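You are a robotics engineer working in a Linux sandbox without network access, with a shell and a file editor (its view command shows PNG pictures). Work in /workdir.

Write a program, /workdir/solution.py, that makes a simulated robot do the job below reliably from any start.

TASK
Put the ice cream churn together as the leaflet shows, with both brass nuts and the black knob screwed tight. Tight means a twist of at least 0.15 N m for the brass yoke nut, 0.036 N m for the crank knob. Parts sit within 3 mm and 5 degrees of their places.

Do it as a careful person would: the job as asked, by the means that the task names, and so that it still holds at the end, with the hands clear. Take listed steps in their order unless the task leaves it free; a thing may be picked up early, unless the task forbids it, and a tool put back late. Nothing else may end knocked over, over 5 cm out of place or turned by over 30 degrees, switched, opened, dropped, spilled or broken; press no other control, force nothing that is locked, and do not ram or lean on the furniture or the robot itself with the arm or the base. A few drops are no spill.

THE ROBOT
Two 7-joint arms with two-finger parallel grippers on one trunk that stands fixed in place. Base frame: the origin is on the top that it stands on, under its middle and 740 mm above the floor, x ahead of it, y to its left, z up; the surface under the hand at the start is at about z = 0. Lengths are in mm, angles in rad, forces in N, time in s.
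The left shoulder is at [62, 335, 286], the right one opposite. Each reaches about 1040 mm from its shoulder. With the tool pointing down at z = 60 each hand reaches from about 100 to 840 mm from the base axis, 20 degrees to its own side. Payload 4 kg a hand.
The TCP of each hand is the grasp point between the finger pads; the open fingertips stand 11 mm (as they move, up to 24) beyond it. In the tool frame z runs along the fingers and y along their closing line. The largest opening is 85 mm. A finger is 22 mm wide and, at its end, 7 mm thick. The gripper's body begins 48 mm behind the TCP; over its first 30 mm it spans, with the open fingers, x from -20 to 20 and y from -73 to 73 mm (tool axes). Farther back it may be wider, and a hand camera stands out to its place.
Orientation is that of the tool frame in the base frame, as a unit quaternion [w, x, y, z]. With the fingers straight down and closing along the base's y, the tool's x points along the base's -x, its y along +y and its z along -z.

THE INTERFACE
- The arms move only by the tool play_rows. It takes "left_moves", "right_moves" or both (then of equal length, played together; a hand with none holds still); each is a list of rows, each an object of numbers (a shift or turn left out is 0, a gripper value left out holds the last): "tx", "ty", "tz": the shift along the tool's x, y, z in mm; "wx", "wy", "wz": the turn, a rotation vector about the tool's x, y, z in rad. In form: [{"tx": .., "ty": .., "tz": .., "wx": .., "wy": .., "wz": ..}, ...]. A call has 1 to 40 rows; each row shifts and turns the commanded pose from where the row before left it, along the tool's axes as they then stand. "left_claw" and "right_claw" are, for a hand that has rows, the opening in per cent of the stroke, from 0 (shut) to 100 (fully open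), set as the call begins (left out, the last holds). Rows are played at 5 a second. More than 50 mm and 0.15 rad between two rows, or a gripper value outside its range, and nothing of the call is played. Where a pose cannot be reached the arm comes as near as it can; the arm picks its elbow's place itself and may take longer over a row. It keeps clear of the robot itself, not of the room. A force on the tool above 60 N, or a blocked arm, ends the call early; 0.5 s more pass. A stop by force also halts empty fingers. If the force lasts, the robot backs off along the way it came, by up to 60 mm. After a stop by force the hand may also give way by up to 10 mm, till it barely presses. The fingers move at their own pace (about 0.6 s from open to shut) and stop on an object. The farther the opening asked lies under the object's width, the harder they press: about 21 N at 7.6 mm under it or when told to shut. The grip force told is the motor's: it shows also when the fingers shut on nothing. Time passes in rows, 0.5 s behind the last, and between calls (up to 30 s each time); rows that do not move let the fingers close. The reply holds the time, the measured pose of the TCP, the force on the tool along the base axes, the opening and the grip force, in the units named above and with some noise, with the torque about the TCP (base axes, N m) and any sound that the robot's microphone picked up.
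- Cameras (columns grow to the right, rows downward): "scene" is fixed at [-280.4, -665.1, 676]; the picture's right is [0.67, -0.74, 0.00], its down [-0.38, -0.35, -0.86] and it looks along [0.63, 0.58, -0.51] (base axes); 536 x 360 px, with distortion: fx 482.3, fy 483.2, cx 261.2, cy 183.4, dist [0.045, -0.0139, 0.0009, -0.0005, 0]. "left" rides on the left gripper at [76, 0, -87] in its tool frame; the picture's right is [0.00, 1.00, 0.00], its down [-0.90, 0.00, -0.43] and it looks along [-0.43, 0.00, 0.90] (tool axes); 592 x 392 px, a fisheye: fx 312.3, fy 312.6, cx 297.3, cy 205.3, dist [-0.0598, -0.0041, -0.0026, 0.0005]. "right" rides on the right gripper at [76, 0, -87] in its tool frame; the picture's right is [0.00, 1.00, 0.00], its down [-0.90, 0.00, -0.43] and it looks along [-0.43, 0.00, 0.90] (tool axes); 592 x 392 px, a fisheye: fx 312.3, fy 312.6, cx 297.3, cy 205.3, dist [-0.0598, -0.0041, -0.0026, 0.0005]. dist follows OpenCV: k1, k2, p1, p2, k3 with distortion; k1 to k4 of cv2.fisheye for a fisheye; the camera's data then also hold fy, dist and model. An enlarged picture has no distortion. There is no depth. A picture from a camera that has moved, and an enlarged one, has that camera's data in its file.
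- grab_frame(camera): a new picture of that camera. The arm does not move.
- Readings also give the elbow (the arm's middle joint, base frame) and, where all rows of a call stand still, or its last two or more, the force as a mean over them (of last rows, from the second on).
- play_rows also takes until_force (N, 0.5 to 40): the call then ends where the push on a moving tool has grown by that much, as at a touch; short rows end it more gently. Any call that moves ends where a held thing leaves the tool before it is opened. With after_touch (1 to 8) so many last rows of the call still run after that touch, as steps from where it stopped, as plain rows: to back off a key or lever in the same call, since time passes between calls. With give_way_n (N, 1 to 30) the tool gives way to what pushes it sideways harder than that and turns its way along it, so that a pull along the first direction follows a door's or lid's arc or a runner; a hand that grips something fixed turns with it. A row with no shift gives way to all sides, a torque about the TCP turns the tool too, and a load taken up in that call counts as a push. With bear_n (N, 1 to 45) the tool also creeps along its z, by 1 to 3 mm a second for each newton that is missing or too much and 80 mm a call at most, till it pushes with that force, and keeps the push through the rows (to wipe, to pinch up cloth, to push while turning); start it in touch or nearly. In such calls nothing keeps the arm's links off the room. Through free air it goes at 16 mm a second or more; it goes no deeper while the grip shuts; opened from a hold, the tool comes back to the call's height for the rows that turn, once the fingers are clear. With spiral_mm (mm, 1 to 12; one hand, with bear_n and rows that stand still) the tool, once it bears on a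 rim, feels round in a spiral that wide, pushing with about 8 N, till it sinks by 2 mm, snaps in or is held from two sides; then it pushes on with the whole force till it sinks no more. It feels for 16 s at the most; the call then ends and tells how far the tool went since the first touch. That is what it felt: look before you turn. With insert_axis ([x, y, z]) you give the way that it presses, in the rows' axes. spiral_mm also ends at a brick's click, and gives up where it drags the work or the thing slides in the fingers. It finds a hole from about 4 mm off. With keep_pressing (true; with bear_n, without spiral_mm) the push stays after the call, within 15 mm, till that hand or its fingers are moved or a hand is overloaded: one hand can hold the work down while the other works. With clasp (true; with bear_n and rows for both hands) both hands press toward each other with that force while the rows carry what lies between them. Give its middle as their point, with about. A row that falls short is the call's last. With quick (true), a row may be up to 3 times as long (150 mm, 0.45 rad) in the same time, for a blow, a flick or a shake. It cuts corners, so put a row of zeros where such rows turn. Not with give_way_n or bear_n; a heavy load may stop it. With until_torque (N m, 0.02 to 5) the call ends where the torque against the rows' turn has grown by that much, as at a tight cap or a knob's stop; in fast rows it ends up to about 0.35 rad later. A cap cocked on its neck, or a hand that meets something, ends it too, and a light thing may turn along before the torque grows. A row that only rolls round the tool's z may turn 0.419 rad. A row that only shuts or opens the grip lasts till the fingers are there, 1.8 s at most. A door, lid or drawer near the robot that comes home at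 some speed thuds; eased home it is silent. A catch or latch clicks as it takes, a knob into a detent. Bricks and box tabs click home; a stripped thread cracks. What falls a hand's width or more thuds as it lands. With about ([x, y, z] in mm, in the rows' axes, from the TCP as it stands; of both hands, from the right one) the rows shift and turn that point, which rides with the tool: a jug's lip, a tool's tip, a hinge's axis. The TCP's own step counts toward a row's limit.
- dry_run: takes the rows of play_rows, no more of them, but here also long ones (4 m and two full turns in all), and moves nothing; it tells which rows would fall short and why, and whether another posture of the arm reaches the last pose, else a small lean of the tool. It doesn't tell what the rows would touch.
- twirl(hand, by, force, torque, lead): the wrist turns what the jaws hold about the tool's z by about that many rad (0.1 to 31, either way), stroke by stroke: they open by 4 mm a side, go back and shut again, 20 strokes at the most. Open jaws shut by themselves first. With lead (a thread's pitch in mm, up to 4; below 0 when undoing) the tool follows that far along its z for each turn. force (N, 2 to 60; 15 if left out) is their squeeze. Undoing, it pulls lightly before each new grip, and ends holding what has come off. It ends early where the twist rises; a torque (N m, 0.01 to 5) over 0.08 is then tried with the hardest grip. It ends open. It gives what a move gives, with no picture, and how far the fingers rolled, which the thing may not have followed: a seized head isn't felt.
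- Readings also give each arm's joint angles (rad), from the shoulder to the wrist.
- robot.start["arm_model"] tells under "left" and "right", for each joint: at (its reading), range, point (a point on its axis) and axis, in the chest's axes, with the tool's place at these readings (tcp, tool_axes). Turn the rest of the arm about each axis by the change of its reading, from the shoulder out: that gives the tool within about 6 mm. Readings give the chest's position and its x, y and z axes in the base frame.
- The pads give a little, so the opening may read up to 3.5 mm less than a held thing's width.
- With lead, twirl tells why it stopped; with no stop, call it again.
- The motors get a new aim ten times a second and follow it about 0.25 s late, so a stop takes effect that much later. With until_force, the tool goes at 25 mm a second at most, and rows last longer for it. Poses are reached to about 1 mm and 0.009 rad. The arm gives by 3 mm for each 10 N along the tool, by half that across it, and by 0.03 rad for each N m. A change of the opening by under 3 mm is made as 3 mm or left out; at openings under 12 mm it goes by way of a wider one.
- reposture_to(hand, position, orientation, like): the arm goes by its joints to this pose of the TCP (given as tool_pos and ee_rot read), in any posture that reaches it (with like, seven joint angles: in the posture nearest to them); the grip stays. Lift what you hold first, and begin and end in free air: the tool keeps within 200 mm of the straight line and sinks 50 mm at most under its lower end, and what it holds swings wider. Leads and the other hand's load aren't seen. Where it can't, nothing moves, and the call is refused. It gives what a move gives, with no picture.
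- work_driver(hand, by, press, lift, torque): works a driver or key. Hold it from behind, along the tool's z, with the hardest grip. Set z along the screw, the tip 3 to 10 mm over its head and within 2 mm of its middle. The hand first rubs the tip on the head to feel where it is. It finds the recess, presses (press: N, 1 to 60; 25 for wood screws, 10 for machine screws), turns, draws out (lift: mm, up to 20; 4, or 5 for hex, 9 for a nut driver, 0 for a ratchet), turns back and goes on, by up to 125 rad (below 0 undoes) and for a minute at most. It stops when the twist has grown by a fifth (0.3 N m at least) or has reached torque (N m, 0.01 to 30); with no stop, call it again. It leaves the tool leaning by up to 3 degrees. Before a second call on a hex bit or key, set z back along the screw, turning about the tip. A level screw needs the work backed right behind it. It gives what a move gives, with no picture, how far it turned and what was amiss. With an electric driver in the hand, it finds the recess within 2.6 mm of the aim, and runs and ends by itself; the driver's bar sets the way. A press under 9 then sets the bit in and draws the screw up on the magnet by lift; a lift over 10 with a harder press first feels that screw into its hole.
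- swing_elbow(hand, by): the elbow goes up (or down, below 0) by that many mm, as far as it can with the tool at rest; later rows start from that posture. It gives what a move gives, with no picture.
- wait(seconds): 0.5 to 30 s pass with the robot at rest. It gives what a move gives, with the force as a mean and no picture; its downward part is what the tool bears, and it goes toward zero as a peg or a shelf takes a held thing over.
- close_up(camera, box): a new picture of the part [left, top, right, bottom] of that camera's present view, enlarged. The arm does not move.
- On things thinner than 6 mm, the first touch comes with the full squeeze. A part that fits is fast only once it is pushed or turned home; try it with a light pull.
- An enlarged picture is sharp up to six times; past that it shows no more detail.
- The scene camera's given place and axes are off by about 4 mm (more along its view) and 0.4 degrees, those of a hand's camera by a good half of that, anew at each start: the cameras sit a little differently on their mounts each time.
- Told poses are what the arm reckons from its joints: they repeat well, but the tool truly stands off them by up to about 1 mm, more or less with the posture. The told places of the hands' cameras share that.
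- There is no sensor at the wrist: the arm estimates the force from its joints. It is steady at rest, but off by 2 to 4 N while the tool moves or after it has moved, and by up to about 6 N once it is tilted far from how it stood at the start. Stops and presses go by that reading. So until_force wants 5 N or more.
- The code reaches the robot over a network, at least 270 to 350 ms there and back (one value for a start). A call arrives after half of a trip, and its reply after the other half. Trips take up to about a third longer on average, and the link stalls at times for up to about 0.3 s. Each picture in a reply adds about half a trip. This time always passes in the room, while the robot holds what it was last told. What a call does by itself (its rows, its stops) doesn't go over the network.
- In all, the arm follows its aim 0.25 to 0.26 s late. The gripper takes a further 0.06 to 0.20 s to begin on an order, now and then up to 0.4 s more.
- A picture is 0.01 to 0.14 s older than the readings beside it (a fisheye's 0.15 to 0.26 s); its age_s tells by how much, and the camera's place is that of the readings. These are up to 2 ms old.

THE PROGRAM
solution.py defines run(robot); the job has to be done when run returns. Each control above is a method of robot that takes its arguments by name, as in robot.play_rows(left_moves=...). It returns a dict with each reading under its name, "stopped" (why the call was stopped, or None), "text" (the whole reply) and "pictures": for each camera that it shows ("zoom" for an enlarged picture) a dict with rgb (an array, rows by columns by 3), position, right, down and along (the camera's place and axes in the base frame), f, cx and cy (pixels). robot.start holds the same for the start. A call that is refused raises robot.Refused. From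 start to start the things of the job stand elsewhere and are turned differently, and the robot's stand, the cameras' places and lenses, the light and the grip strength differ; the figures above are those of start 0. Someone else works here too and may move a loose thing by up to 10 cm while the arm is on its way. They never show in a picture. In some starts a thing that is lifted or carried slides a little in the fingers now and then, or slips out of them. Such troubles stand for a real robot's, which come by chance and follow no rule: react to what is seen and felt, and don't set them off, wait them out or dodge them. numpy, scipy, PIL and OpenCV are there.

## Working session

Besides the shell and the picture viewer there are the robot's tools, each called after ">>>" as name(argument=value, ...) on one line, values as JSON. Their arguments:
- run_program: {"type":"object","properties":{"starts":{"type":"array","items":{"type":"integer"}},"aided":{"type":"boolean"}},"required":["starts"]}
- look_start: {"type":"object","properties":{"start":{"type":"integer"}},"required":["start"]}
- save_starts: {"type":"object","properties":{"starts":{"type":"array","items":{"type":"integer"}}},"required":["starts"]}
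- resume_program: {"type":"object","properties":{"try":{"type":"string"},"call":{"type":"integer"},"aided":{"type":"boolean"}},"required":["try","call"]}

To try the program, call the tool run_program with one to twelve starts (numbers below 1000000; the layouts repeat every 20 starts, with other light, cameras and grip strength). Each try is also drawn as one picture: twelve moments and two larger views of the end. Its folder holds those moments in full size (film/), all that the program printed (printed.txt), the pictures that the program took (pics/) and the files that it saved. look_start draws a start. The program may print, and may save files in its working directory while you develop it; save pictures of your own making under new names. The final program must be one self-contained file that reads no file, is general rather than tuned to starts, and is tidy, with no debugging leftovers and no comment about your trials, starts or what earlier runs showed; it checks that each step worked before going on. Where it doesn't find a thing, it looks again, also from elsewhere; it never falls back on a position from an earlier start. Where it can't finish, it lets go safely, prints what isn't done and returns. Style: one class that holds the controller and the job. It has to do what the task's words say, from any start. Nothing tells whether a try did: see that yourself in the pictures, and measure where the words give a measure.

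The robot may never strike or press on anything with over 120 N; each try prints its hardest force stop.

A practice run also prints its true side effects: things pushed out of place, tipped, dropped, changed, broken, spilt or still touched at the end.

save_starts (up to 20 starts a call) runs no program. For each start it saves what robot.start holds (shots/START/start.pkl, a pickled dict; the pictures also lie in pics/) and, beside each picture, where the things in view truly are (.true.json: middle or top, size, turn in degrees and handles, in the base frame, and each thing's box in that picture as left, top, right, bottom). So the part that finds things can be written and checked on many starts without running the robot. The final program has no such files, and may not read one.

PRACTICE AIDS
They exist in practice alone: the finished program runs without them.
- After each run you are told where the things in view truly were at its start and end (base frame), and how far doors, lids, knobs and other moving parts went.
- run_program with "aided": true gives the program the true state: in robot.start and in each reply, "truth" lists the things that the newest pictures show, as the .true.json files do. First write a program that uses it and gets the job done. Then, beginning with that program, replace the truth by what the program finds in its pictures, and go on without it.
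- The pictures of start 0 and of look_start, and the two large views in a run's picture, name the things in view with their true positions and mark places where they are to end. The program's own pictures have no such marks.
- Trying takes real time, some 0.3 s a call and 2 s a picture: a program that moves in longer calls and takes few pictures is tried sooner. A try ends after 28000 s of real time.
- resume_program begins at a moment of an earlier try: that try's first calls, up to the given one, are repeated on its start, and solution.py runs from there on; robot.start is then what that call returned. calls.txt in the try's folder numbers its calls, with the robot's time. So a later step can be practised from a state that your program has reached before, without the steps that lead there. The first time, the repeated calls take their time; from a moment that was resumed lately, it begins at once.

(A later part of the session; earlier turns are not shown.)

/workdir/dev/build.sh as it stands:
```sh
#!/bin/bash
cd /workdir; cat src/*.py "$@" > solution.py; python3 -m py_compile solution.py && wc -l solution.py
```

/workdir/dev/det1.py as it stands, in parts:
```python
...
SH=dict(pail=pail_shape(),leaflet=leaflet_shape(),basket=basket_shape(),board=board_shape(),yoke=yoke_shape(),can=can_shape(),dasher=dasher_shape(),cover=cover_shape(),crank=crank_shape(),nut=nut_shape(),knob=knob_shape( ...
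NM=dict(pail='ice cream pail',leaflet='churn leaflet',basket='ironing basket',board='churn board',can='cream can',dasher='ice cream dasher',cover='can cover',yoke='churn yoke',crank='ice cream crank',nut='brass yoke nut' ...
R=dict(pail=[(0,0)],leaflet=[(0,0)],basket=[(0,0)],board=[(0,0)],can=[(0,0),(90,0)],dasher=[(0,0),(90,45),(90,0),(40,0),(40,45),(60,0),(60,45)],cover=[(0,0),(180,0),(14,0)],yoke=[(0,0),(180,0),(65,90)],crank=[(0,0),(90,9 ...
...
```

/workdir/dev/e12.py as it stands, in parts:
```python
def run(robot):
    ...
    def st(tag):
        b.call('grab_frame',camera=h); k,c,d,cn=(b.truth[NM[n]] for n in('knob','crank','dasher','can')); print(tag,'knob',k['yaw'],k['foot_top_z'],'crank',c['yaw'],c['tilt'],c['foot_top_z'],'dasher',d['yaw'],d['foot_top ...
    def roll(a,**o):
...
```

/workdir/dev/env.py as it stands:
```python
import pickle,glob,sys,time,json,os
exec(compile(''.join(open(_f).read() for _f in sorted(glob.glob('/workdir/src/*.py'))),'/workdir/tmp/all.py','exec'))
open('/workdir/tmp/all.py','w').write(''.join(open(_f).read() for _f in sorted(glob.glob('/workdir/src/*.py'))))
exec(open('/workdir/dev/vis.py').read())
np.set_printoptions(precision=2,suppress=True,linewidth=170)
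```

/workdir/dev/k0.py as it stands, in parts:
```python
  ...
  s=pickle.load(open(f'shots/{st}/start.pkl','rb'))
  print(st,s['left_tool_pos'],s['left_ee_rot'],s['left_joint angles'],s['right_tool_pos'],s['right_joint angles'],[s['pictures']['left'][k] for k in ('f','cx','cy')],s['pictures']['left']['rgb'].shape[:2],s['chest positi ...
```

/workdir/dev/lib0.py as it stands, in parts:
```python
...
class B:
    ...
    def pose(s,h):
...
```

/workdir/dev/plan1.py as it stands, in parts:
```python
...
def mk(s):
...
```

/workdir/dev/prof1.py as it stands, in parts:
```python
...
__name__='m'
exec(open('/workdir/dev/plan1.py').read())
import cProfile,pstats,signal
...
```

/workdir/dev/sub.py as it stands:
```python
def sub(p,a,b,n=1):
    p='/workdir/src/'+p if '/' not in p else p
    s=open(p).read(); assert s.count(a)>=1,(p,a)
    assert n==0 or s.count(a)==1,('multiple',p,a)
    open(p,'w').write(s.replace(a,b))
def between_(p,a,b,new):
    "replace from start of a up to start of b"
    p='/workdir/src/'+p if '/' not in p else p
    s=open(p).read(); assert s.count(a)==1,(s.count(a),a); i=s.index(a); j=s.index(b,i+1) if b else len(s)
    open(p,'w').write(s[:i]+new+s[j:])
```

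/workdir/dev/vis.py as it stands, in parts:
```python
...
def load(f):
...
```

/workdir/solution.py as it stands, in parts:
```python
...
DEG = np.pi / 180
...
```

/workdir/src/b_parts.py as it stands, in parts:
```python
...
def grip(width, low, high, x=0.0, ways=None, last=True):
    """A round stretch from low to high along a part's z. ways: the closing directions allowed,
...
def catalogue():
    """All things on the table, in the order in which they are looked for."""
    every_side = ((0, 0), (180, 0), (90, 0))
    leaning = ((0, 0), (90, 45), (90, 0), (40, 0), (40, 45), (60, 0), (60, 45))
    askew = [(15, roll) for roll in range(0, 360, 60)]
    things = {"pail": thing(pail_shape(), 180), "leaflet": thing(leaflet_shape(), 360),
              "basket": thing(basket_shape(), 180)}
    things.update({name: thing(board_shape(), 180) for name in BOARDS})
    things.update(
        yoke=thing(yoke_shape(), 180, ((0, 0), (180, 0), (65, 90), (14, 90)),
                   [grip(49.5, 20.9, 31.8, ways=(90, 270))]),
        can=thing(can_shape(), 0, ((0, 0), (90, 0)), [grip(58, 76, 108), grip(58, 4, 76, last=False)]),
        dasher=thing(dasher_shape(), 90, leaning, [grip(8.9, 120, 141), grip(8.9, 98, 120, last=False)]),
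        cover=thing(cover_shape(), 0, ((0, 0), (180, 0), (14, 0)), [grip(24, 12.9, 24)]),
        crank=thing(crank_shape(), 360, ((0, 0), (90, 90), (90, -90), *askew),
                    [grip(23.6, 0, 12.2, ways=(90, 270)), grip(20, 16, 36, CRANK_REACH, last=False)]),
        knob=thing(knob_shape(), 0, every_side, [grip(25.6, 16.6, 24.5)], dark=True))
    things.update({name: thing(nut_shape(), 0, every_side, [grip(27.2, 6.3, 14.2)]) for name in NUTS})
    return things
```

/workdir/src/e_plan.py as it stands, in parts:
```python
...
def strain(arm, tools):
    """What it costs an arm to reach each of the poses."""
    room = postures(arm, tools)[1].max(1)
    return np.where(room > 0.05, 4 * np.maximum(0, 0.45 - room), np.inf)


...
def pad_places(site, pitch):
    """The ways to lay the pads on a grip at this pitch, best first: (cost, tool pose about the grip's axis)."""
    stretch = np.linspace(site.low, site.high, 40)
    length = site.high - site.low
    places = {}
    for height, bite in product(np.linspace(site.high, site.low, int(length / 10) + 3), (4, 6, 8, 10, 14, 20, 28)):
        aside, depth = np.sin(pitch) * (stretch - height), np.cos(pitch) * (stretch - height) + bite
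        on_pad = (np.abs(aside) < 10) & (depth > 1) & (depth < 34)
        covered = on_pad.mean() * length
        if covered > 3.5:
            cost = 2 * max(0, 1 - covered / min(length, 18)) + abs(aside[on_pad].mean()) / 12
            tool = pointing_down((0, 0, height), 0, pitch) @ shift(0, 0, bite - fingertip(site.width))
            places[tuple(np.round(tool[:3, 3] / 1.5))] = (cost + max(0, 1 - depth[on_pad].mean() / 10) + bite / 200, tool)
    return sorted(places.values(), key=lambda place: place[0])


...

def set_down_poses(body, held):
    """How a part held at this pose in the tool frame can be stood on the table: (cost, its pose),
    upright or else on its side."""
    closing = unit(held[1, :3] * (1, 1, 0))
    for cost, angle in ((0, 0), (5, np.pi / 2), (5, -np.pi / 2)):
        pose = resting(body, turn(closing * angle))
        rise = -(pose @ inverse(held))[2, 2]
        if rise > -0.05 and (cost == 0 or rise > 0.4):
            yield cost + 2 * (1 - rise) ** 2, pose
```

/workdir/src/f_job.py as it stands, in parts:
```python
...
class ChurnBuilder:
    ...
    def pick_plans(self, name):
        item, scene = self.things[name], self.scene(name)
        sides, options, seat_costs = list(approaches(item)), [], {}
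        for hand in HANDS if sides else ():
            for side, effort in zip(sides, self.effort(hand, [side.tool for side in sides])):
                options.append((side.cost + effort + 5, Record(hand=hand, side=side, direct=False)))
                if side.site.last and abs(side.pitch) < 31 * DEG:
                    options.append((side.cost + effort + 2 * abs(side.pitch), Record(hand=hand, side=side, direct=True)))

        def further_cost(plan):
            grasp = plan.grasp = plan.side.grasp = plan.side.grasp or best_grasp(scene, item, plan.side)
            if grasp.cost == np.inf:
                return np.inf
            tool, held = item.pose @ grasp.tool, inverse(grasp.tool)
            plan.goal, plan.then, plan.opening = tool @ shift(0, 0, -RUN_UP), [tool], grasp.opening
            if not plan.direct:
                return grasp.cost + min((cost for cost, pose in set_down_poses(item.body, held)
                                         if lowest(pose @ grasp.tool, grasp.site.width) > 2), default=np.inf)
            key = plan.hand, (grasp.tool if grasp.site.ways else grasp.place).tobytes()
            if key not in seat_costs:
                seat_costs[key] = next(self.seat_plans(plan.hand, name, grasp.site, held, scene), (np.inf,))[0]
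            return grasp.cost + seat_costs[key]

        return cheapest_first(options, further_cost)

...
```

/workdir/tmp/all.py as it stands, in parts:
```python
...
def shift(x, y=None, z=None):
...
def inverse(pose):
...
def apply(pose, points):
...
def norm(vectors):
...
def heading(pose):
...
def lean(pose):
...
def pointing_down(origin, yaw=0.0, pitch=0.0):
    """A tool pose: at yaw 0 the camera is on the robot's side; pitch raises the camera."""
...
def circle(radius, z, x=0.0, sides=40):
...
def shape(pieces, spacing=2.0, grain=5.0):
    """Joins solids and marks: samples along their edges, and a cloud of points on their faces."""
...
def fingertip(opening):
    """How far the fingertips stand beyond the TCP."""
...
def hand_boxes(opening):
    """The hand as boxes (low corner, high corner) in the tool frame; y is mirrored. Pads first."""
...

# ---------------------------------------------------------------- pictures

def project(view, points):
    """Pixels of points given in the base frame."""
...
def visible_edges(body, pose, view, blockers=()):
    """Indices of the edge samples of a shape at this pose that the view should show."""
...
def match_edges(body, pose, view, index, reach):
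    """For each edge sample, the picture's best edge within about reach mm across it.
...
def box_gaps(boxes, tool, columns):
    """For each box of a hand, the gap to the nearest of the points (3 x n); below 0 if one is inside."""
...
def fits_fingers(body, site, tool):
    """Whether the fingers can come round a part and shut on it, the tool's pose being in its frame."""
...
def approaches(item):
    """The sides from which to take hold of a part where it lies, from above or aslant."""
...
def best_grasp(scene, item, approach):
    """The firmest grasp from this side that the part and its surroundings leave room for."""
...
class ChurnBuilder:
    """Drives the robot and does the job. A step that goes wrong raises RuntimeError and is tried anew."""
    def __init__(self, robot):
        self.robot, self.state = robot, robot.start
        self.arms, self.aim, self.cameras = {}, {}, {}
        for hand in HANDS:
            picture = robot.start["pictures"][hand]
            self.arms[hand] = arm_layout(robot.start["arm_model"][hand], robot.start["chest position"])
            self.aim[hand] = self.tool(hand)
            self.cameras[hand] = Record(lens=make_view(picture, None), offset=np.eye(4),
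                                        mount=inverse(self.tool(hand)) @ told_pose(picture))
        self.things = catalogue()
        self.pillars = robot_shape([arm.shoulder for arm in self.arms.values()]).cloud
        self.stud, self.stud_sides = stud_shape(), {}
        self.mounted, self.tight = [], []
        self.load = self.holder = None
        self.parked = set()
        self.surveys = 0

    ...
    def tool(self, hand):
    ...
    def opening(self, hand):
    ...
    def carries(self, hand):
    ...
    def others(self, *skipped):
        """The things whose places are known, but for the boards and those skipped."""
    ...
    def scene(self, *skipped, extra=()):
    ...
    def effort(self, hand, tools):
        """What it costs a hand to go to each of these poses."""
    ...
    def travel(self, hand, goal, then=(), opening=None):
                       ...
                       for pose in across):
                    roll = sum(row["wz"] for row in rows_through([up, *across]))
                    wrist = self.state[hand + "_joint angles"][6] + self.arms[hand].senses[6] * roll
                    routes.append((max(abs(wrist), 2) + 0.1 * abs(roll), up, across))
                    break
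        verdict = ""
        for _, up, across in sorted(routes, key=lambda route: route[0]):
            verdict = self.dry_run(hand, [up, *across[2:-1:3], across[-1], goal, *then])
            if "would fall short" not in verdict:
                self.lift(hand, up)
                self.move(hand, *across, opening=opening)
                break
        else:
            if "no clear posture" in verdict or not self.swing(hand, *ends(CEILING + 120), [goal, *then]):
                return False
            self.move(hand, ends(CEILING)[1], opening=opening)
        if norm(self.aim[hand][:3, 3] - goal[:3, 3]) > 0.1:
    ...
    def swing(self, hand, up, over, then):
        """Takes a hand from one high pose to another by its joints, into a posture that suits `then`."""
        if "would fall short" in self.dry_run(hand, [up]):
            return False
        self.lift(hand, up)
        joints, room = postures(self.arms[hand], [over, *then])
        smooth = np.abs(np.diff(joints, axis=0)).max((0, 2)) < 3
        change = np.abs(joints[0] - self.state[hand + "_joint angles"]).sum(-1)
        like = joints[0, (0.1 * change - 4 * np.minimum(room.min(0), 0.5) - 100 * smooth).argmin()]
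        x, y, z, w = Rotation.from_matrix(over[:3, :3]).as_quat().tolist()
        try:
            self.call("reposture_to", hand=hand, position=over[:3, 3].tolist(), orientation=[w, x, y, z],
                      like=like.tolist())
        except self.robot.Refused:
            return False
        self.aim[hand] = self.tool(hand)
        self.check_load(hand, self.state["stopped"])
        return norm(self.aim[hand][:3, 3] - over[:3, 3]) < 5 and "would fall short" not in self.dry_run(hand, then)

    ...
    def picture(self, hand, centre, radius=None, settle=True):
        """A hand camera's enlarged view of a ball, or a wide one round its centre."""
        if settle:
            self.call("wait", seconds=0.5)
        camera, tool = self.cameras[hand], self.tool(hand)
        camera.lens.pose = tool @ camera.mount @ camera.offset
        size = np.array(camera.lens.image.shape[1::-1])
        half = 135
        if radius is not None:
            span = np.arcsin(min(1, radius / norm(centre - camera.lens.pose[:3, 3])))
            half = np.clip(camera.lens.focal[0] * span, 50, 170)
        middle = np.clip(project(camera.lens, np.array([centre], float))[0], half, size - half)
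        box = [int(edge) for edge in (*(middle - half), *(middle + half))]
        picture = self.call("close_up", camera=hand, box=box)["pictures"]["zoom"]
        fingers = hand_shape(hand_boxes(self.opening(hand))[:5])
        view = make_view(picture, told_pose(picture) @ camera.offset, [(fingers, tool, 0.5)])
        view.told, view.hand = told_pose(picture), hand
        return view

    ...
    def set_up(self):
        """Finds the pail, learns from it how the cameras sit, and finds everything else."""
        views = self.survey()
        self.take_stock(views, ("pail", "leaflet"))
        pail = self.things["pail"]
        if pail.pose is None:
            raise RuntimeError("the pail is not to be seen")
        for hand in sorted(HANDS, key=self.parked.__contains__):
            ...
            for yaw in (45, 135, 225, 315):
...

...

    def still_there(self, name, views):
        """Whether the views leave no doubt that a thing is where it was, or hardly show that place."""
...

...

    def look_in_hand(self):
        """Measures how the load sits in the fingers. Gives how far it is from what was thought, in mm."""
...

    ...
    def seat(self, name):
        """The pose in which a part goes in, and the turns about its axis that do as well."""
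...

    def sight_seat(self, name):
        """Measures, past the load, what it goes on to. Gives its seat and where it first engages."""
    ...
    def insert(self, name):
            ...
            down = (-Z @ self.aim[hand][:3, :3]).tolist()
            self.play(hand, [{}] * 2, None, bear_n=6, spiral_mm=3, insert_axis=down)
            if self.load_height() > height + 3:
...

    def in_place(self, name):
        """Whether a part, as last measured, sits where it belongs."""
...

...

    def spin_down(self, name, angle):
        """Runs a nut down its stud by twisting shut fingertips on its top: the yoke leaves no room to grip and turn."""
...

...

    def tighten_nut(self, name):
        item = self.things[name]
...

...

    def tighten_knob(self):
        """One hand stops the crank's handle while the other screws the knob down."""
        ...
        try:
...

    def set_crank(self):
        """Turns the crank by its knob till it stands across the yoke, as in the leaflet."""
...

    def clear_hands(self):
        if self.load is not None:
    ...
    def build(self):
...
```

View /workdir/tmp/v.png

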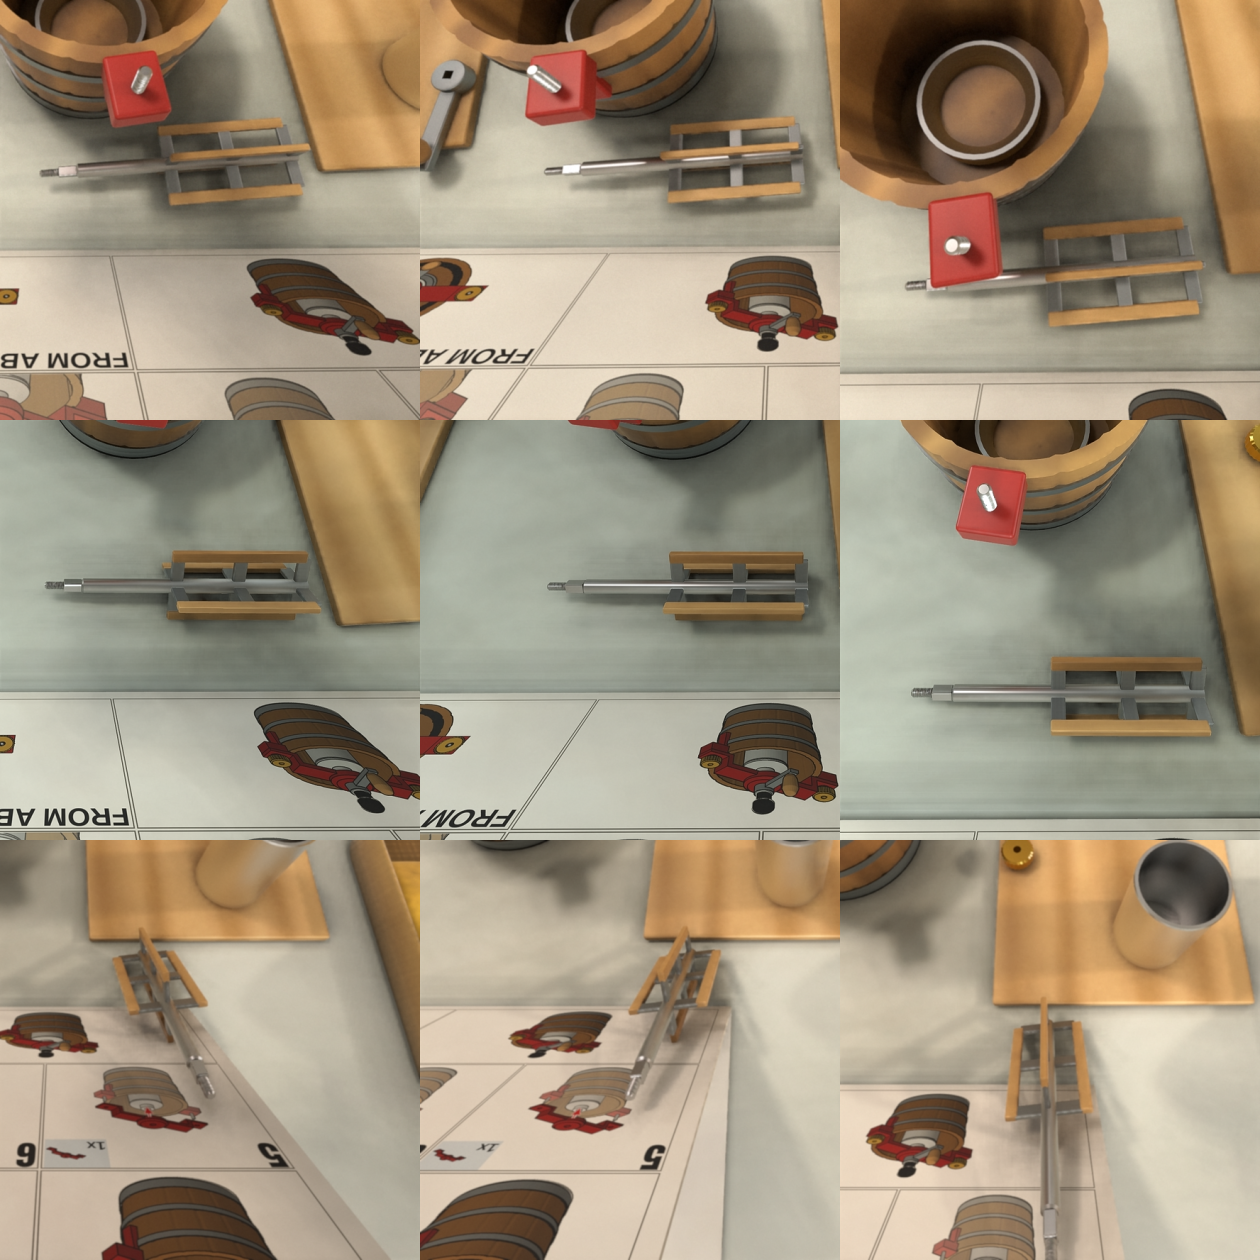

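```bash
cd /workdir; python3 - <<'E'
exec(open('/workdir/dev/sub.py').read())
sub('b_parts.py','''[grip(8.9, 120, 141), grip(8.9, 98, 120, last=False)]),''','''[
            grip(8.9, 120, 141), grip(8.9, 98, 120, last=False),
            grip(49.3, 10, 80, ways=(0, 90, 180, 270), last=False),
            grip(37.4, 10, 80, ways=(45, 135, 225, 315), last=False)]),''')
sub('f_job.py','side.cost + effort + 5,','side.cost + effort + 9,')
sub('f_job.py','2 * abs(side.pitch), Record','4 * abs(side.pitch), Record')
sub('e_plan.py','4 * np.maximum(0, 0.45 - room)','5 * np.maximum(0, 0.35 - room)')
E
(timeout 500 python3 -u dev/plan1.py 0,1,3,6,7 > tmp/o1.txt 2>&1 &  timeout 500 python3 -u dev/plan1.py 11,12,13,16,17 > tmp/o2.txt 2>&1; wait); cat tmp/o1.txt tmp/o2.txt | cut -d'|' -f1; grep -n "ck_\|def __init__\|def ck\|def log" -A3 dev/core1.py | head -70; tail -3 runs/024_start0/calls.txt; ls runs | tail -3
```

```text
0 can 1.8l tip84.8; dasher 1.4l tip121.3; cover 3.2r tip14.3; yoke 1.0r tip14.9; first nut 2.7l tip2.3; second nut 2.3r tip2.3; crank 14.9r p-90 STAGE el87 tip26.0; knob 2.5l tip10.6 
1 can 2.0l; dasher 9.7l p-45 STAGE el85; cover 5.6r p-15; yoke 2.4r p15; first nut 4.5l p-15; second nut 3.8r p15; crank 9.5r STAGE el89; knob 2.3l 
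3 can 17.5l p105 STAGE el57; dasher 0.6l; cover 4.5l p15; yoke 1.8l; first nut 1.8l; second nut 4.6l p30; crank 3.6l; knob 1.7l 
6 can 10.0l p-60 STAGE el60; dasher 0.8l; cover 3.4r; yoke 1.3r; first nut 2.2l; second nut 2.2l; crank 3.4r; knob 17.2r p-135 STAGE el43 
7 can 0.9l; dasher 0.9l; cover 5.9r p15; yoke 1.2r; first nut 1.7r; second nut 2.7r; crank 9.5r STAGE el90; knob 1.7r 
11 can 10.0l p-60 STAGE el61; dasher 1.0l; cover 3.4r; yoke 1.3r; first nut 2.0l; second nut 2.4l; crank 4.0r; knob 2.0l 
12 can 2.2l p15; dasher 5.2l p-30; cover 4.3r; yoke 2.6l; first nut 3.3r; second nut 3.0r; crank 3.6r; knob 2.0l 
13 can 2.0l; dasher 15.0l p-90 STAGE el90 4s; cover 5.4r p15; yoke 2.5l; first nut 2.3l; second nut 3.0r; crank 8.6r p30; knob 2.1l 
16 can 0.7l; dasher 0.9l; cover 3.9r; yoke 1.8r; first nut 3.4l p-15; second nut 4.2r p15; crank 15.6r p-105 STAGE el71; knob 2.1l 
17 can 0.9l; dasher 0.6l; cover 2.6l; yoke 1.6r; first nut 2.6r; second nut 2.8l p15; crank 3.9l; knob 10.8l p-45 STAGE el35 
6:    def __init__(self,robot,ck=None):
7-        self.n=0; self.pose={}; self.held={}; self.pics=0
8-        if ck is None: Core.__init__(self,robot)
9-        else:
--
15:        pickle.dump({k:v for k,v in self.__dict__.items() if k!='robot'},open(f'ck_{tag}.pkl','wb')); print('CK',tag,self.n,self.state['clock'])
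16-    def true(self,n):
17-        t=self.truth[NM[n]]; T=upright(t['centre'],t['yaw']*DEG)@shift(-SH[n].centre); T[2,3]=t['foot_top_z'][0]; return T
18-    def tr(self,*ns):
105 145.9 s play_rows
106 146.3 s dry_run
107 154.2 s play_rows
024_start3
024_start6
024_start7
```

```bash
cd /workdir; cat > tmp/t1.py <<'E'
import sys
sys.argv=['x']
__name__='m'
exec(open('/workdir/dev/plan1.py').read())
for s,n in ((1,'crank'),(7,'crank'),(13,'crank')):
  b=mk(s)
  for m in ORDER[:ORDER.index(n)]:
    b.things[m].pose=b.seat(m)[0]; b.mounted.append(m)
    if m in NUTS: b.things[m].pose[2,3]=129.5
  it=b.things[n]; sc=b.scene(n); print(s,n,it.pose[:3,3],heading(it.pose)/DEG)
  for a in approaches(it):
    if a.site.last and abs(a.pitch)<.3:
        g=best_grasp(sc,it,a); print('  ',round(a.pitch/DEG),round(heading(a.spin)/DEG),g.cost,b.effort('right',[a.tool]))
        t=it.pose@a.spin@pointing_down((0,0,12.2),0,a.pitch)@shift(0,0,8-fingertip(23.6))
        print('     ',box_gaps(hand_boxes(32),t,sc.columns),fits_fingers(it.body,a.site,inverse(it.pose)@t))
  for m,t in b.things.items():
    if t.pose is not None and m!=n and norm(t.pose[:2,3]-it.pose[:2,3])<130: print('   near',m,t.pose[:3,3],round(heading(t.pose)/DEG))
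E
python3 tmp/t1.py
```

```text
1 crank [ 380.16 -220.84    0.38] 87.92811409061841
   -15 0 inf [0.97]
      [ 15.09  13.21  21.44  15.1   17.5   44.55  72.32  58.67  84.95 100.  ] True
   -15 180 inf [0.53]
      [ 15.09  15.09  15.53   8.27   7.66  33.93  41.63  53.89  40.95 100.  ] True
   0 0 inf [0.63]
      [ 15.09  14.82  18.94  10.53   9.55  40.82  63.46  53.39  64.2  100.  ] True
   0 180 inf [0.64]
      [ 15.09  14.82  18.94  10.53   9.55  40.82  53.2   63.46  53.93 100.  ] True
   15 0 inf [0.52]
      [ 15.09  15.09  15.53   8.27   7.66  33.93  53.89  44.63  53.4  100.  ] True
   15 180 inf [0.98]
      [ 15.09  13.21  21.44  15.1   17.5   44.55  58.67  72.32  58.19 100.  ] True
   near second board [ 253.4  -221.05   -0.33] 179
7 crank [ 490.48 -155.51    9.02] 168.19700167935147
   -15 0 inf [0.88]
      [19.2  19.76 17.94 19.36 18.66 16.62 23.56 72.78  1.28 30.54] True
   -15 180 0.08745053129692773 [0.49]
      [ 14.49  19.92  29.5   28.82  40.08  52.3   87.42  46.08  56.28 100.  ] True
   0 0 0.02 [0.88]
      [15.87 19.81 22.57 24.96 28.08 34.92 25.46 79.93 32.51 85.3 ] True
   0 180 0.02 [0.47]
      [ 15.87  19.81  22.57  24.96  28.08  34.92  79.93  27.38  63.28 100.  ] True
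   15 0 0.08745053129692773 [0.88]
      [ 14.49  19.92  29.5   28.82  40.08  52.3   28.31  87.42  58.43 100.  ] True
   15 180 0.1636402041332631 [0.48]
      [19.2  19.76 17.94 19.36 18.66 16.62 72.78 23.56 81.53 30.54] True
13 crank [312.82 -73.51   9.19] -2.108493840706992
   -15 0 inf [1.41]
      [ 29.87  23.28  19.47   2.07 -15.16   7.38  33.38  37.71  33.08 100.  ] True
   -15 180 inf [1.11]
      [ 30.66  25.81  21.6    9.27   0.02  14.19  31.95  33.38  54.45 100.  ] True
   0 0 inf [0.65]
      [ 29.57  23.07  19.07   5.55  -9.9    7.73  33.38  46.19  46.9  100.  ] True
   0 180 inf [1.11]
      [ 29.57  23.07  19.07   5.55  -9.9    7.73  46.19  33.38  56.97 100.  ] True
   15 0 inf [0.68]
      [ 30.66  25.81  21.6    9.27   0.02  14.19  33.38  53.49  47.75 100.  ] True
   15 180 inf [1.83]
      [ 29.87  23.28  19.47   2.07 -15.16   7.38  37.71  33.38  47.75 100.  ] True
   near pail [272.78  49.38  -0.05] 8
   near first board [ 261.17 -166.73   -0.83] 6
   near yoke [272.84  49.39 123.95] 8
   near can [272.79  49.38  13.95] 8
   near dasher [272.84  49.39  18.  ] 8
   near cover [272.84  49.39 116.  ] 8
```

```bash
cd /workdir; python3 - <<'E'
exec(open('/workdir/dev/sub.py').read())
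sub('e_plan.py','        if covered > 3.5:\n','        if covered > 3.5 and (abs(pitch) > 0.6 or height - bite * np.cos(pitch) > 1.5):\n')
E
cat > dev/inst.py <<'E'


# ======== dev instrumentation
import pickle, glob, time, traceback, os
np.set_printoptions(precision=1, suppress=True, linewidth=200)
TN=dict(pail='ice cream pail',leaflet='churn leaflet',basket='ironing basket',yoke='churn yoke',can='cream can',dasher='ice cream dasher',cover='can cover',crank='ice cream crank',knob='crank knob')
TN.update({n:'brass yoke nut' for n in NUTS})
_LOG=open('log.txt','w'); _B=[None]; _T0=time.time(); _STOP=[None]
def log(*a):
    b=_B[0]; print(f"[{b.n} {b.state['clock']:.0f}s r{time.time()-_T0:.0f}]"+' '*b.depth,*a,file=_LOG,flush=True)
def ps(p):
    return 'None' if p is None else f"({p[0,3]:.1f},{p[1,3]:.1f},{p[2,3]:.1f} l{lean(p)/DEG:.1f} h{heading(p)/DEG:.0f})"
def _overlay(view,body,pose,bl):
    im=np.clip(view.image[:,:,::-1],0,255).astype(np.uint8).copy()
    idx=visible_edges(body,pose,view,bl)
    if len(idx):
        f=match_edges(body,pose,view,idx,0.3); ok=f.clear*np.exp(-.5*(f.gap/np.maximum(.3,f.pixel))**2)
        for (u,v),o in zip(project(view,f.points),ok):
            cv2.circle(im,(int(u*8),int(v*8)),9,(0,255,0) if o>.4 else (255,0,255),-1,cv2.LINE_AA,3)
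    s=440/max(im.shape[:2]); im=cv2.resize(im[::-1,::-1],None,fx=s,fy=s,interpolation=cv2.INTER_AREA)
    return cv2.copyMakeBorder(im,0,440-im.shape[0],0,440-im.shape[1],0)
def snap(tag,body,pose,views,bl=()):
    cv2.imwrite(f'o{_B[0].n:04d}_{tag.replace(" ","")}.jpg',np.hstack([_overlay(v,body,pose,bl) for v in views[:4]]),[1,80])
_agreement=agreement; _AG=[]
def agreement(body,pose,views,blockers=(),slack=0.3):
    r=_agreement(body,pose,views,blockers,slack); _AG.append((r[0],r[1],body,pose,views,blockers)); del _AG[:-80]; return r
_search=search
def search(volume,views,item,others,*a,**k):
    p,s=_search(volume,views,item,others,*a,**k); b=_B[0]; n=[n for n,t in b.things.items() if t is item][0]
    log('search',n,ps(p),'%.2f'%s,b.err(n,p)); return p,s
class Stop(Exception): pass
class Dev(ChurnBuilder):
    KEEP=('aim','cameras','stud_sides','mounted','load','holder','parked','surveys','n','step','truth','start0')
    def __init__(self,robot):
        _B[0]=self; self.n=0; self.depth=0; self.step=0; self.truth={}; self.skip=0; self.k=0; self.state=robot.start
        if robot.start['clock']<0.3:
            self.start0=robot.start; ChurnBuilder.__init__(self,robot); self.eat(robot.start)
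        else:
            key='%.2f_%.1f'%(robot.start['clock'],sum(robot.start['left_tool_pos'])+sum(robot.start['right_tool_pos']))
            fs=sorted(glob.glob('/workdir/runs/*/ck_*_%s.pkl'%key))
            if not fs:
                fs=sorted(glob.glob('/workdir/runs/*/ck_*_%.2f_*.pkl'%robot.start['clock']))
            d=pickle.load(open(fs[-1],'rb'))
            ChurnBuilder.__init__(self,Record(start=d['start0'])); self.robot=robot; self.state=robot.start
            for n,t in d.pop('things').items(): self.things[n].__dict__.update(t)
            self.__dict__.update(d); self.skip=self.step; log('resumed',fs[-1])
    def ck(self,tag):
        d={k:v for k,v in self.__dict__.items() if k in self.KEEP+EXTRA_KEEP}
        d['things']={n:{k:v for k,v in t.__dict__.items() if k not in('body','rests','grips','period','dark')} for n,t in self.things.items()}
        d['cameras']={h:Record(**{**c.__dict__,'lens':Record(**{**c.lens.__dict__,'image':np.zeros(c.lens.image.shape,np.uint8)})}) for h,c in self.cameras.items()}
        d['start0']={**self.start0,'pictures':{h:{**p,'rgb':p['rgb']*0} for h,p in self.start0['pictures'].items()}}
        if self.n==getattr(self,'ckn',-1) or self.last not in ('play_rows','wait','twirl','close_up'): return
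        self.ckn=self.n
        key='%.2f_%.1f'%(self.state['clock'],sum(self.state['left_tool_pos'])+sum(self.state['right_tool_pos']))
        pickle.dump(d,open(f'ck_{self.n:04d}{tag.replace(" ","")}_{key}.pkl','wb'))
    last=None
    def eat(self,r):
        t=r.get('truth')
        if t:
            t=t['things'] if isinstance(t,dict) else t
            for x in t:
                if x['name']=='brass yoke nut':
                    self.truth.setdefault('nuts',[]); self.truth['nuts']=[y for y in self.truth['nuts'] if norm(np.subtract(y['centre'],x['centre']))>15][-3:]+[x]
                else:
                    o=self.truth.get(x['name'])
                    if o and 'centre' in x and 'centre' in o and norm(np.subtract(o['centre'],x['centre']))>4 and not(self.load and TN[self.load.name]==x['name']): log('TRUTH moved',x['name'],o['centre'],'->',x['centre'],'tilt',x.get('tilt'))
                    self.truth[x['name']]=x
    def err(self,n,p):
        if p is None or not self.truth: return ''
        c=apply(p,self.things[n].body.centre)
        ts=self.truth.get('nuts',[]) if n in NUTS else [self.truth[TN[n]]] if TN.get(n) in self.truth else []
        if not ts: return ''
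        t=min(ts,key=lambda t:norm(c-t['centre'])); return f"err{c-t['centre']} ttilt{t.get('tilt')} tyaw{t.get('yaw')}"
    def call(self,name,**a):
        try: r=ChurnBuilder.call(self,name,**a)
        except self.robot.Refused as e:
            self.n+=1; self.last=None; log('REFUSED',name,str(e)[:300]); raise
        self.n+=1; self.last=name; self.eat(r)
        if r.get('stopped'): log('stopped',name,r['stopped'][:160],{k:v for k,v in a.items() if 'moves' not in k})
        if name=='dry_run' and 'would fall short' in r['text']: log('dry',r['text'][:260].replace('\n',' '))
        elif name in('twirl','reposture_to') or 'spiral_mm' in a: log(name,' | '.join(l for l in r['text'].split('\n') if not l.startswith(('left_','right_','chest','clock','truth')))[:400])
        elif 'sound' in r.get('text','') or 'heard' in r.get('text',''): log('SOUND',[l for l in r['text'].split('\n') if 'sound' in l or 'heard' in l])
        return r
    def persist(self,step,*a,**k):
        self.k+=1
        if self.k<self.skip: return True
        self.step=self.k; self.ck('step'); 
        if STOP_AT and self.k>=STOP_AT: raise Stop
        log('STEP',self.k,step.__name__,a); return ChurnBuilder.persist(self,step,*a,**k)
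def _wrap(name,before=None,after=None,ck=False):
    f=getattr(ChurnBuilder,name)
    def g(self,*a,**k):
        if ck: self.ck(name)
        if before: log(name,*before(self,*a,**k))
        self.depth+=1; del _AG[:]
        try: r=f(self,*a,**k)
        except RuntimeError as e:
            if not hasattr(e,'seen'):
                e.seen=1; log('!!',name,e)
                if _AG: x=max(_AG,key=lambda x:x[0]); log('   best agreement %.2f'%x[0]); snap('fail'+name,*x[2:])
            raise
        finally: self.depth-=1
        if after: log(name,'->',*after(self,r,*a,**k))
        return r
    g.__name__=name; setattr(Dev,name,g)
def _measured(s,r,n,views):
    snap('m'+n,s.things[n].body,r[0],views,s.others(n)); return n,ps(r[0]),'%.2f'%r[1],s.err(n,r[0])
def _inhand(s,r):
    x=max(_AG,key=lambda x:x[0]); l=s.load; p=s.tool(l.hand)@l.held; snap('h'+l.name,x[2],p,x[4],x[5])
    return 'change %.1f score %.2f tries %d'%(r,x[0],len(_AG)),ps(p),s.err(l.name,p),'w',s.opening(l.hand)
def _seat(s,r,n):
    best={}
    for x in _AG:
        if id(x[2]) not in best or x[0]>best[id(x[2])][0]: best[id(x[2])]=x
    for k,x in enumerate(best.values()): snap(f's{n}{k}',*x[2:])
    return ps(r[0]),r[1],[('%.2f'%x[0],ps(x[3])) for x in best.values()]
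def _plan(s,r,*a):
    if r is None: return ('NO PLAN',)
    if not hasattr(r,'side') and not hasattr(r,'turn') and not r.then: return (r.hand[0],)
    return r.hand,ps(r.goal),*((f'pitch {r.side.pitch/DEG:.0f} direct {r.direct} open {r.opening:.0f} w {r.grasp.site.width}',) if hasattr(r,'side') else ())
_nm=lambda s,*a,**k:[x for x in a if isinstance(x,(str,int,float))]
for _n in ('set_up','survey','set_down','spin_down','tighten_nut','tighten_knob','set_crank','clear_hands'): _wrap(_n,_nm)
for _n in ('locate','insert'): _wrap(_n,_nm,ck=True)
_wrap('pick',_nm,lambda s,r,n:(r,'w',s.opening(s.load.hand),'ag %.2f'%_AG[-1][0] if _AG else ''))
_wrap('measure',None,_measured); _wrap('look_in_hand',None,_inhand); _wrap('sight_seat',None,_seat)
_wrap('in_place',None,lambda s,r,n:(n,r,ps(inverse(s.things['pail'].pose)@s.things[n].pose)))
_wrap('take_stock',None,lambda s,r,*a:('gone',r))
_wrap('swing',None,lambda s,r,*a:(r,))
_st=ChurnBuilder.still_there
def _still(self,n,views):
    del _AG[:]; r=_st(self,n,views)
    if _AG and (not r or _AG[-1][0]<.42): log('still_there',n,r,'%.2f %.0fmm'%_AG[-1][:2]); snap('t'+n,*_AG[-1][2:])
    return r
Dev.still_there=_still
_rf=ChurnBuilder.reach_first
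def _reach(self,*a):
    r=_rf(self,*a); t=_plan(self,r)
    if len(t)>1 or r is None: log('reach',*t)
    return r
Dev.reach_first=_reach
_lg=ChurnBuilder.let_go
def _letgo(self,hand,opening):
    if self.carries(hand): log('let_go',self.load.name,ps(self.tool(hand)@self.load.held),'F',self.state[hand+'_wrist_force'])
    _lg(self,hand,opening)
Dev.let_go=_letgo
_print=print
def print(*a,**k):
    if 'file' in k: _print(*a,**k)
    else:
        log('PRINT',*a)
        if not a[0].startswith('Done'): _print(*a)
EXTRA_KEEP=(); STOP_AT=0
def run(robot):
    b=Dev(robot)
    try: b.build()
    except Stop: pass
    except Exception: log(traceback.format_exc()); _print(traceback.format_exc()[-600:])
    _print('calls',b.n,'clock',b.state['clock'],'real %.0f'%(time.time()-_T0))
E
dev/build.sh dev/inst.py
```

```text
1846 solution.py
```

>>> run_program(starts=[5,2,4], aided=true)

```text
start 5: the program ran to its end; ended at 2120 s after 984 calls; force stops 0; side effects: none; picture: runs/025_start5/film.png
truly, at the start (base frame, mm): ice cream pail middle [305.0, 63.0, 72.0], turned 91.0 degrees; cream can middle [460.0, 370.0, 63.0], turned -22.0 degrees; ice cream dasher middle [467.0, 262.0, 92.0], turned 97.0 degrees; can cover middle [300.0, 319.0, 21.0], turned -169.0 degrees; churn yoke middle [357.0, -235.0, 27.0], turned 0.0 degrees; ice cream crank middle [458.0, -157.0, 30.0], turned 88.0 degrees; brass yoke nut middle [294.0, 254.0, 18.0], turned -10.0 degrees; brass yoke nut middle [365.0, -78.0, 18.0], turned 53.0 degrees; crank knob middle [267.0, -86.0, 24.0], turned 55.0 degrees; right churn board middle [355.0, -175.0, 5.0], turned -90.0 degrees; churn leaflet middle [615.0, 60.0, 133.0], turned -90.0 degrees; small yellow t-shirt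 middle [483.0, 530.0, 38.0], its own corners (two of the hem, then the upper outer ends) [[483.0, 518.0, 27.0], [497.0, 536.0, 5.0], [424.0, 552.0, 5.0], [565.0, 570.0, 7.0]], the middle of its top edge [490.0, 591.0, 5.0], 18% lying open; ironing basket middle [480.0, 537.0, 23.0], turned 0.0 degrees; left churn board middle [368.0, 292.0, 5.0], turned -93.0 degrees
truly, at the end (base frame, mm): ice cream pail middle [305.0, 62.0, 72.0], turned 90.0 degrees; cream can middle [305.0, 61.0, 68.0], turned -20.0 degrees; ice cream dasher middle [304.0, 61.0, 102.0], turned -6.0 degrees; can cover middle [304.0, 61.0, 128.0], turned -178.0 degrees; churn yoke middle [304.0, 61.0, 142.0], turned -90.0 degrees; ice cream crank middle [331.0, 61.0, 180.0], turned 0.0 degrees; brass yoke nut middle [304.0, 150.0, 138.0], turned -118.0 degrees; brass yoke nut middle [305.0, -26.0, 138.0], turned 19.0 degrees; crank knob middle [304.0, 61.0, 186.0], turned 79.0 degrees; small yellow t-shirt middle [483.0, 530.0, 38.0], its own corners (two of the hem, then the upper outer ends) [[483.0, 518.0, 27.0], [497.0, 536.0, 5.0], [424.0, 552.0, 5.0], [565.0, 570.0, 7.0]], the middle of its top edge [490.0, 591.0, 5.0], 18% lying open; ironing basket middle [480.0, 537.0, 23.0], turned 0.0 degrees
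Setback: the left arm stopped short: out of reach.
Setback: the cover slipped out of the fingers.
Setback: the crank slipped out of the fingers.
The churn is put together.
calls 984 clock 2120.2 real 1591

start 2: the program ran to its end; ended at 1772 s after 792 calls; force stops 0; side effects: none; picture: runs/025_start2/film.png
truly, at the start (base frame, mm): ice cream pail middle [248.0, 109.0, 72.0], turned -30.0 degrees; cream can middle [352.0, 421.0, 63.0], turned -28.0 degrees; ice cream dasher middle [315.0, 295.0, 92.0], turned -90.0 degrees; can cover middle [218.0, 405.0, 21.0], turned -80.0 degrees; churn yoke middle [304.0, -191.0, 27.0], turned 173.0 degrees; ice cream crank middle [316.0, -91.0, 30.0], turned -18.0 degrees; brass yoke nut middle [172.0, 300.0, 18.0], turned -83.0 degrees; brass yoke nut middle [240.0, -102.0, 18.0], turned -4.0 degrees; crank knob middle [163.0, -124.0, 24.0], turned 28.0 degrees; churn leaflet middle [489.0, 96.0, 133.0], turned -90.0 degrees; left churn board middle [255.0, 345.0, 5.0], turned -90.0 degrees; small yellow t-shirt middle [383.0, 579.0, 38.0], its own corners (two of the hem, then the upper outer ends) [[383.0, 568.0, 27.0], [397.0, 586.0, 5.0], [324.0, 602.0, 5.0], [465.0, 620.0, 7.0]], the middle of its top edge [390.0, 641.0, 5.0], 18% lying open; right churn board middle [255.0, -125.0, 5.0], turned -90.0 degrees; ironing basket middle [380.0, 587.0, 23.0], turned 0.0 degrees
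truly, at the end (base frame, mm): ice cream pail middle [248.0, 110.0, 72.0], turned -31.0 degrees; cream can middle [248.0, 110.0, 68.0], turned -24.0 degrees; ice cream dasher middle [248.0, 110.0, 102.0], turned -37.0 degrees; can cover middle [247.0, 110.0, 128.0], turned -86.0 degrees; churn yoke middle [247.0, 110.0, 142.0], turned 149.0 degrees; ice cream crank middle [261.0, 134.0, 180.0], turned 60.0 degrees; brass yoke nut middle [172.0, 154.0, 138.0], turned -129.0 degrees; brass yoke nut middle [324.0, 65.0, 138.0], turned 40.0 degrees; crank knob middle [248.0, 110.0, 186.0], turned -115.0 degrees; small yellow t-shirt middle [383.0, 579.0, 38.0], its own corners (two of the hem, then the upper outer ends) [[383.0, 568.0, 27.0], [397.0, 586.0, 5.0], [324.0, 602.0, 5.0], [465.0, 620.0, 7.0]], the middle of its top edge [390.0, 641.0, 5.0], 18% lying open; ironing basket middle [380.0, 587.0, 23.0], turned 0.0 degrees; left churn board middle [255.0, 345.0, 5.0], turned -90.0 degrees
The churn is put together.
calls 792 clock 1771.6 real 1144

start 4: the program ran to its end; ended at 1924 s after 789 calls; force stops 0; side effects: none; picture: runs/025_start4/film.png
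truly, at the start (base frame, mm): ice cream pail middle [258.0, 95.0, 72.0], turned 167.0 degrees; cream can middle [386.0, 436.0, 63.0], turned -73.0 degrees; ice cream dasher middle [335.0, 260.0, 92.0], turned 38.0 degrees; can cover middle [245.0, 410.0, 21.0], turned 113.0 degrees; churn yoke middle [329.0, -223.0, 27.0], turned -176.0 degrees; ice cream crank middle [389.0, -56.0, 30.0], turned 0.0 degrees; brass yoke nut middle [224.0, 261.0, 18.0], turned -107.0 degrees; brass yoke nut middle [218.0, -84.0, 18.0], turned -35.0 degrees; crank knob middle [310.0, -53.0, 24.0], turned 107.0 degrees; churn leaflet middle [567.0, 183.0, 133.0], turned -90.0 degrees; right churn board middle [305.0, -125.0, 5.0], turned -90.0 degrees; small yellow t-shirt middle [433.0, 580.0, 38.0], its own corners (two of the hem, then the upper outer ends) [[433.0, 568.0, 27.0], [447.0, 586.0, 5.0], [374.0, 602.0, 5.0], [515.0, 620.0, 7.0]], the middle of its top edge [440.0, 641.0, 5.0], 18% lying open; left churn board middle [305.0, 345.0, 5.0], turned -90.0 degrees; ironing basket middle [430.0, 587.0, 23.0], turned 0.0 degrees
truly, at the end (base frame, mm): ice cream pail middle [257.0, 94.0, 72.0], turned 166.0 degrees; cream can middle [258.0, 95.0, 68.0], turned -74.0 degrees; ice cream dasher middle [257.0, 94.0, 102.0], turned 69.0 degrees; can cover middle [258.0, 94.0, 128.0], turned 109.0 degrees; churn yoke middle [258.0, 94.0, 142.0], turned 166.0 degrees; ice cream crank middle [264.0, 120.0, 180.0], turned 76.0 degrees; brass yoke nut middle [172.0, 115.0, 138.0], turned -130.0 degrees; brass yoke nut middle [343.0, 73.0, 138.0], turned 19.0 degrees; crank knob middle [257.0, 94.0, 186.0], turned -85.0 degrees; small yellow t-shirt middle [433.0, 580.0, 38.0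], its own corners (two of the hem, then the upper outer ends) [[433.0, 568.0, 27.0], [447.0, 586.0, 5.0], [374.0, 602.0, 5.0], [515.0, 620.0, 7.0]], the middle of its top edge [440.0, 641.0, 5.0], 18% lying open; ironing basket middle [430.0, 587.0, 23.0], turned 0.0 degrees; left churn board middle [305.0, 345.0, 5.0], turned -90.0 degrees
The churn is put together.
calls 789 clock 1924.0 real 1330
```

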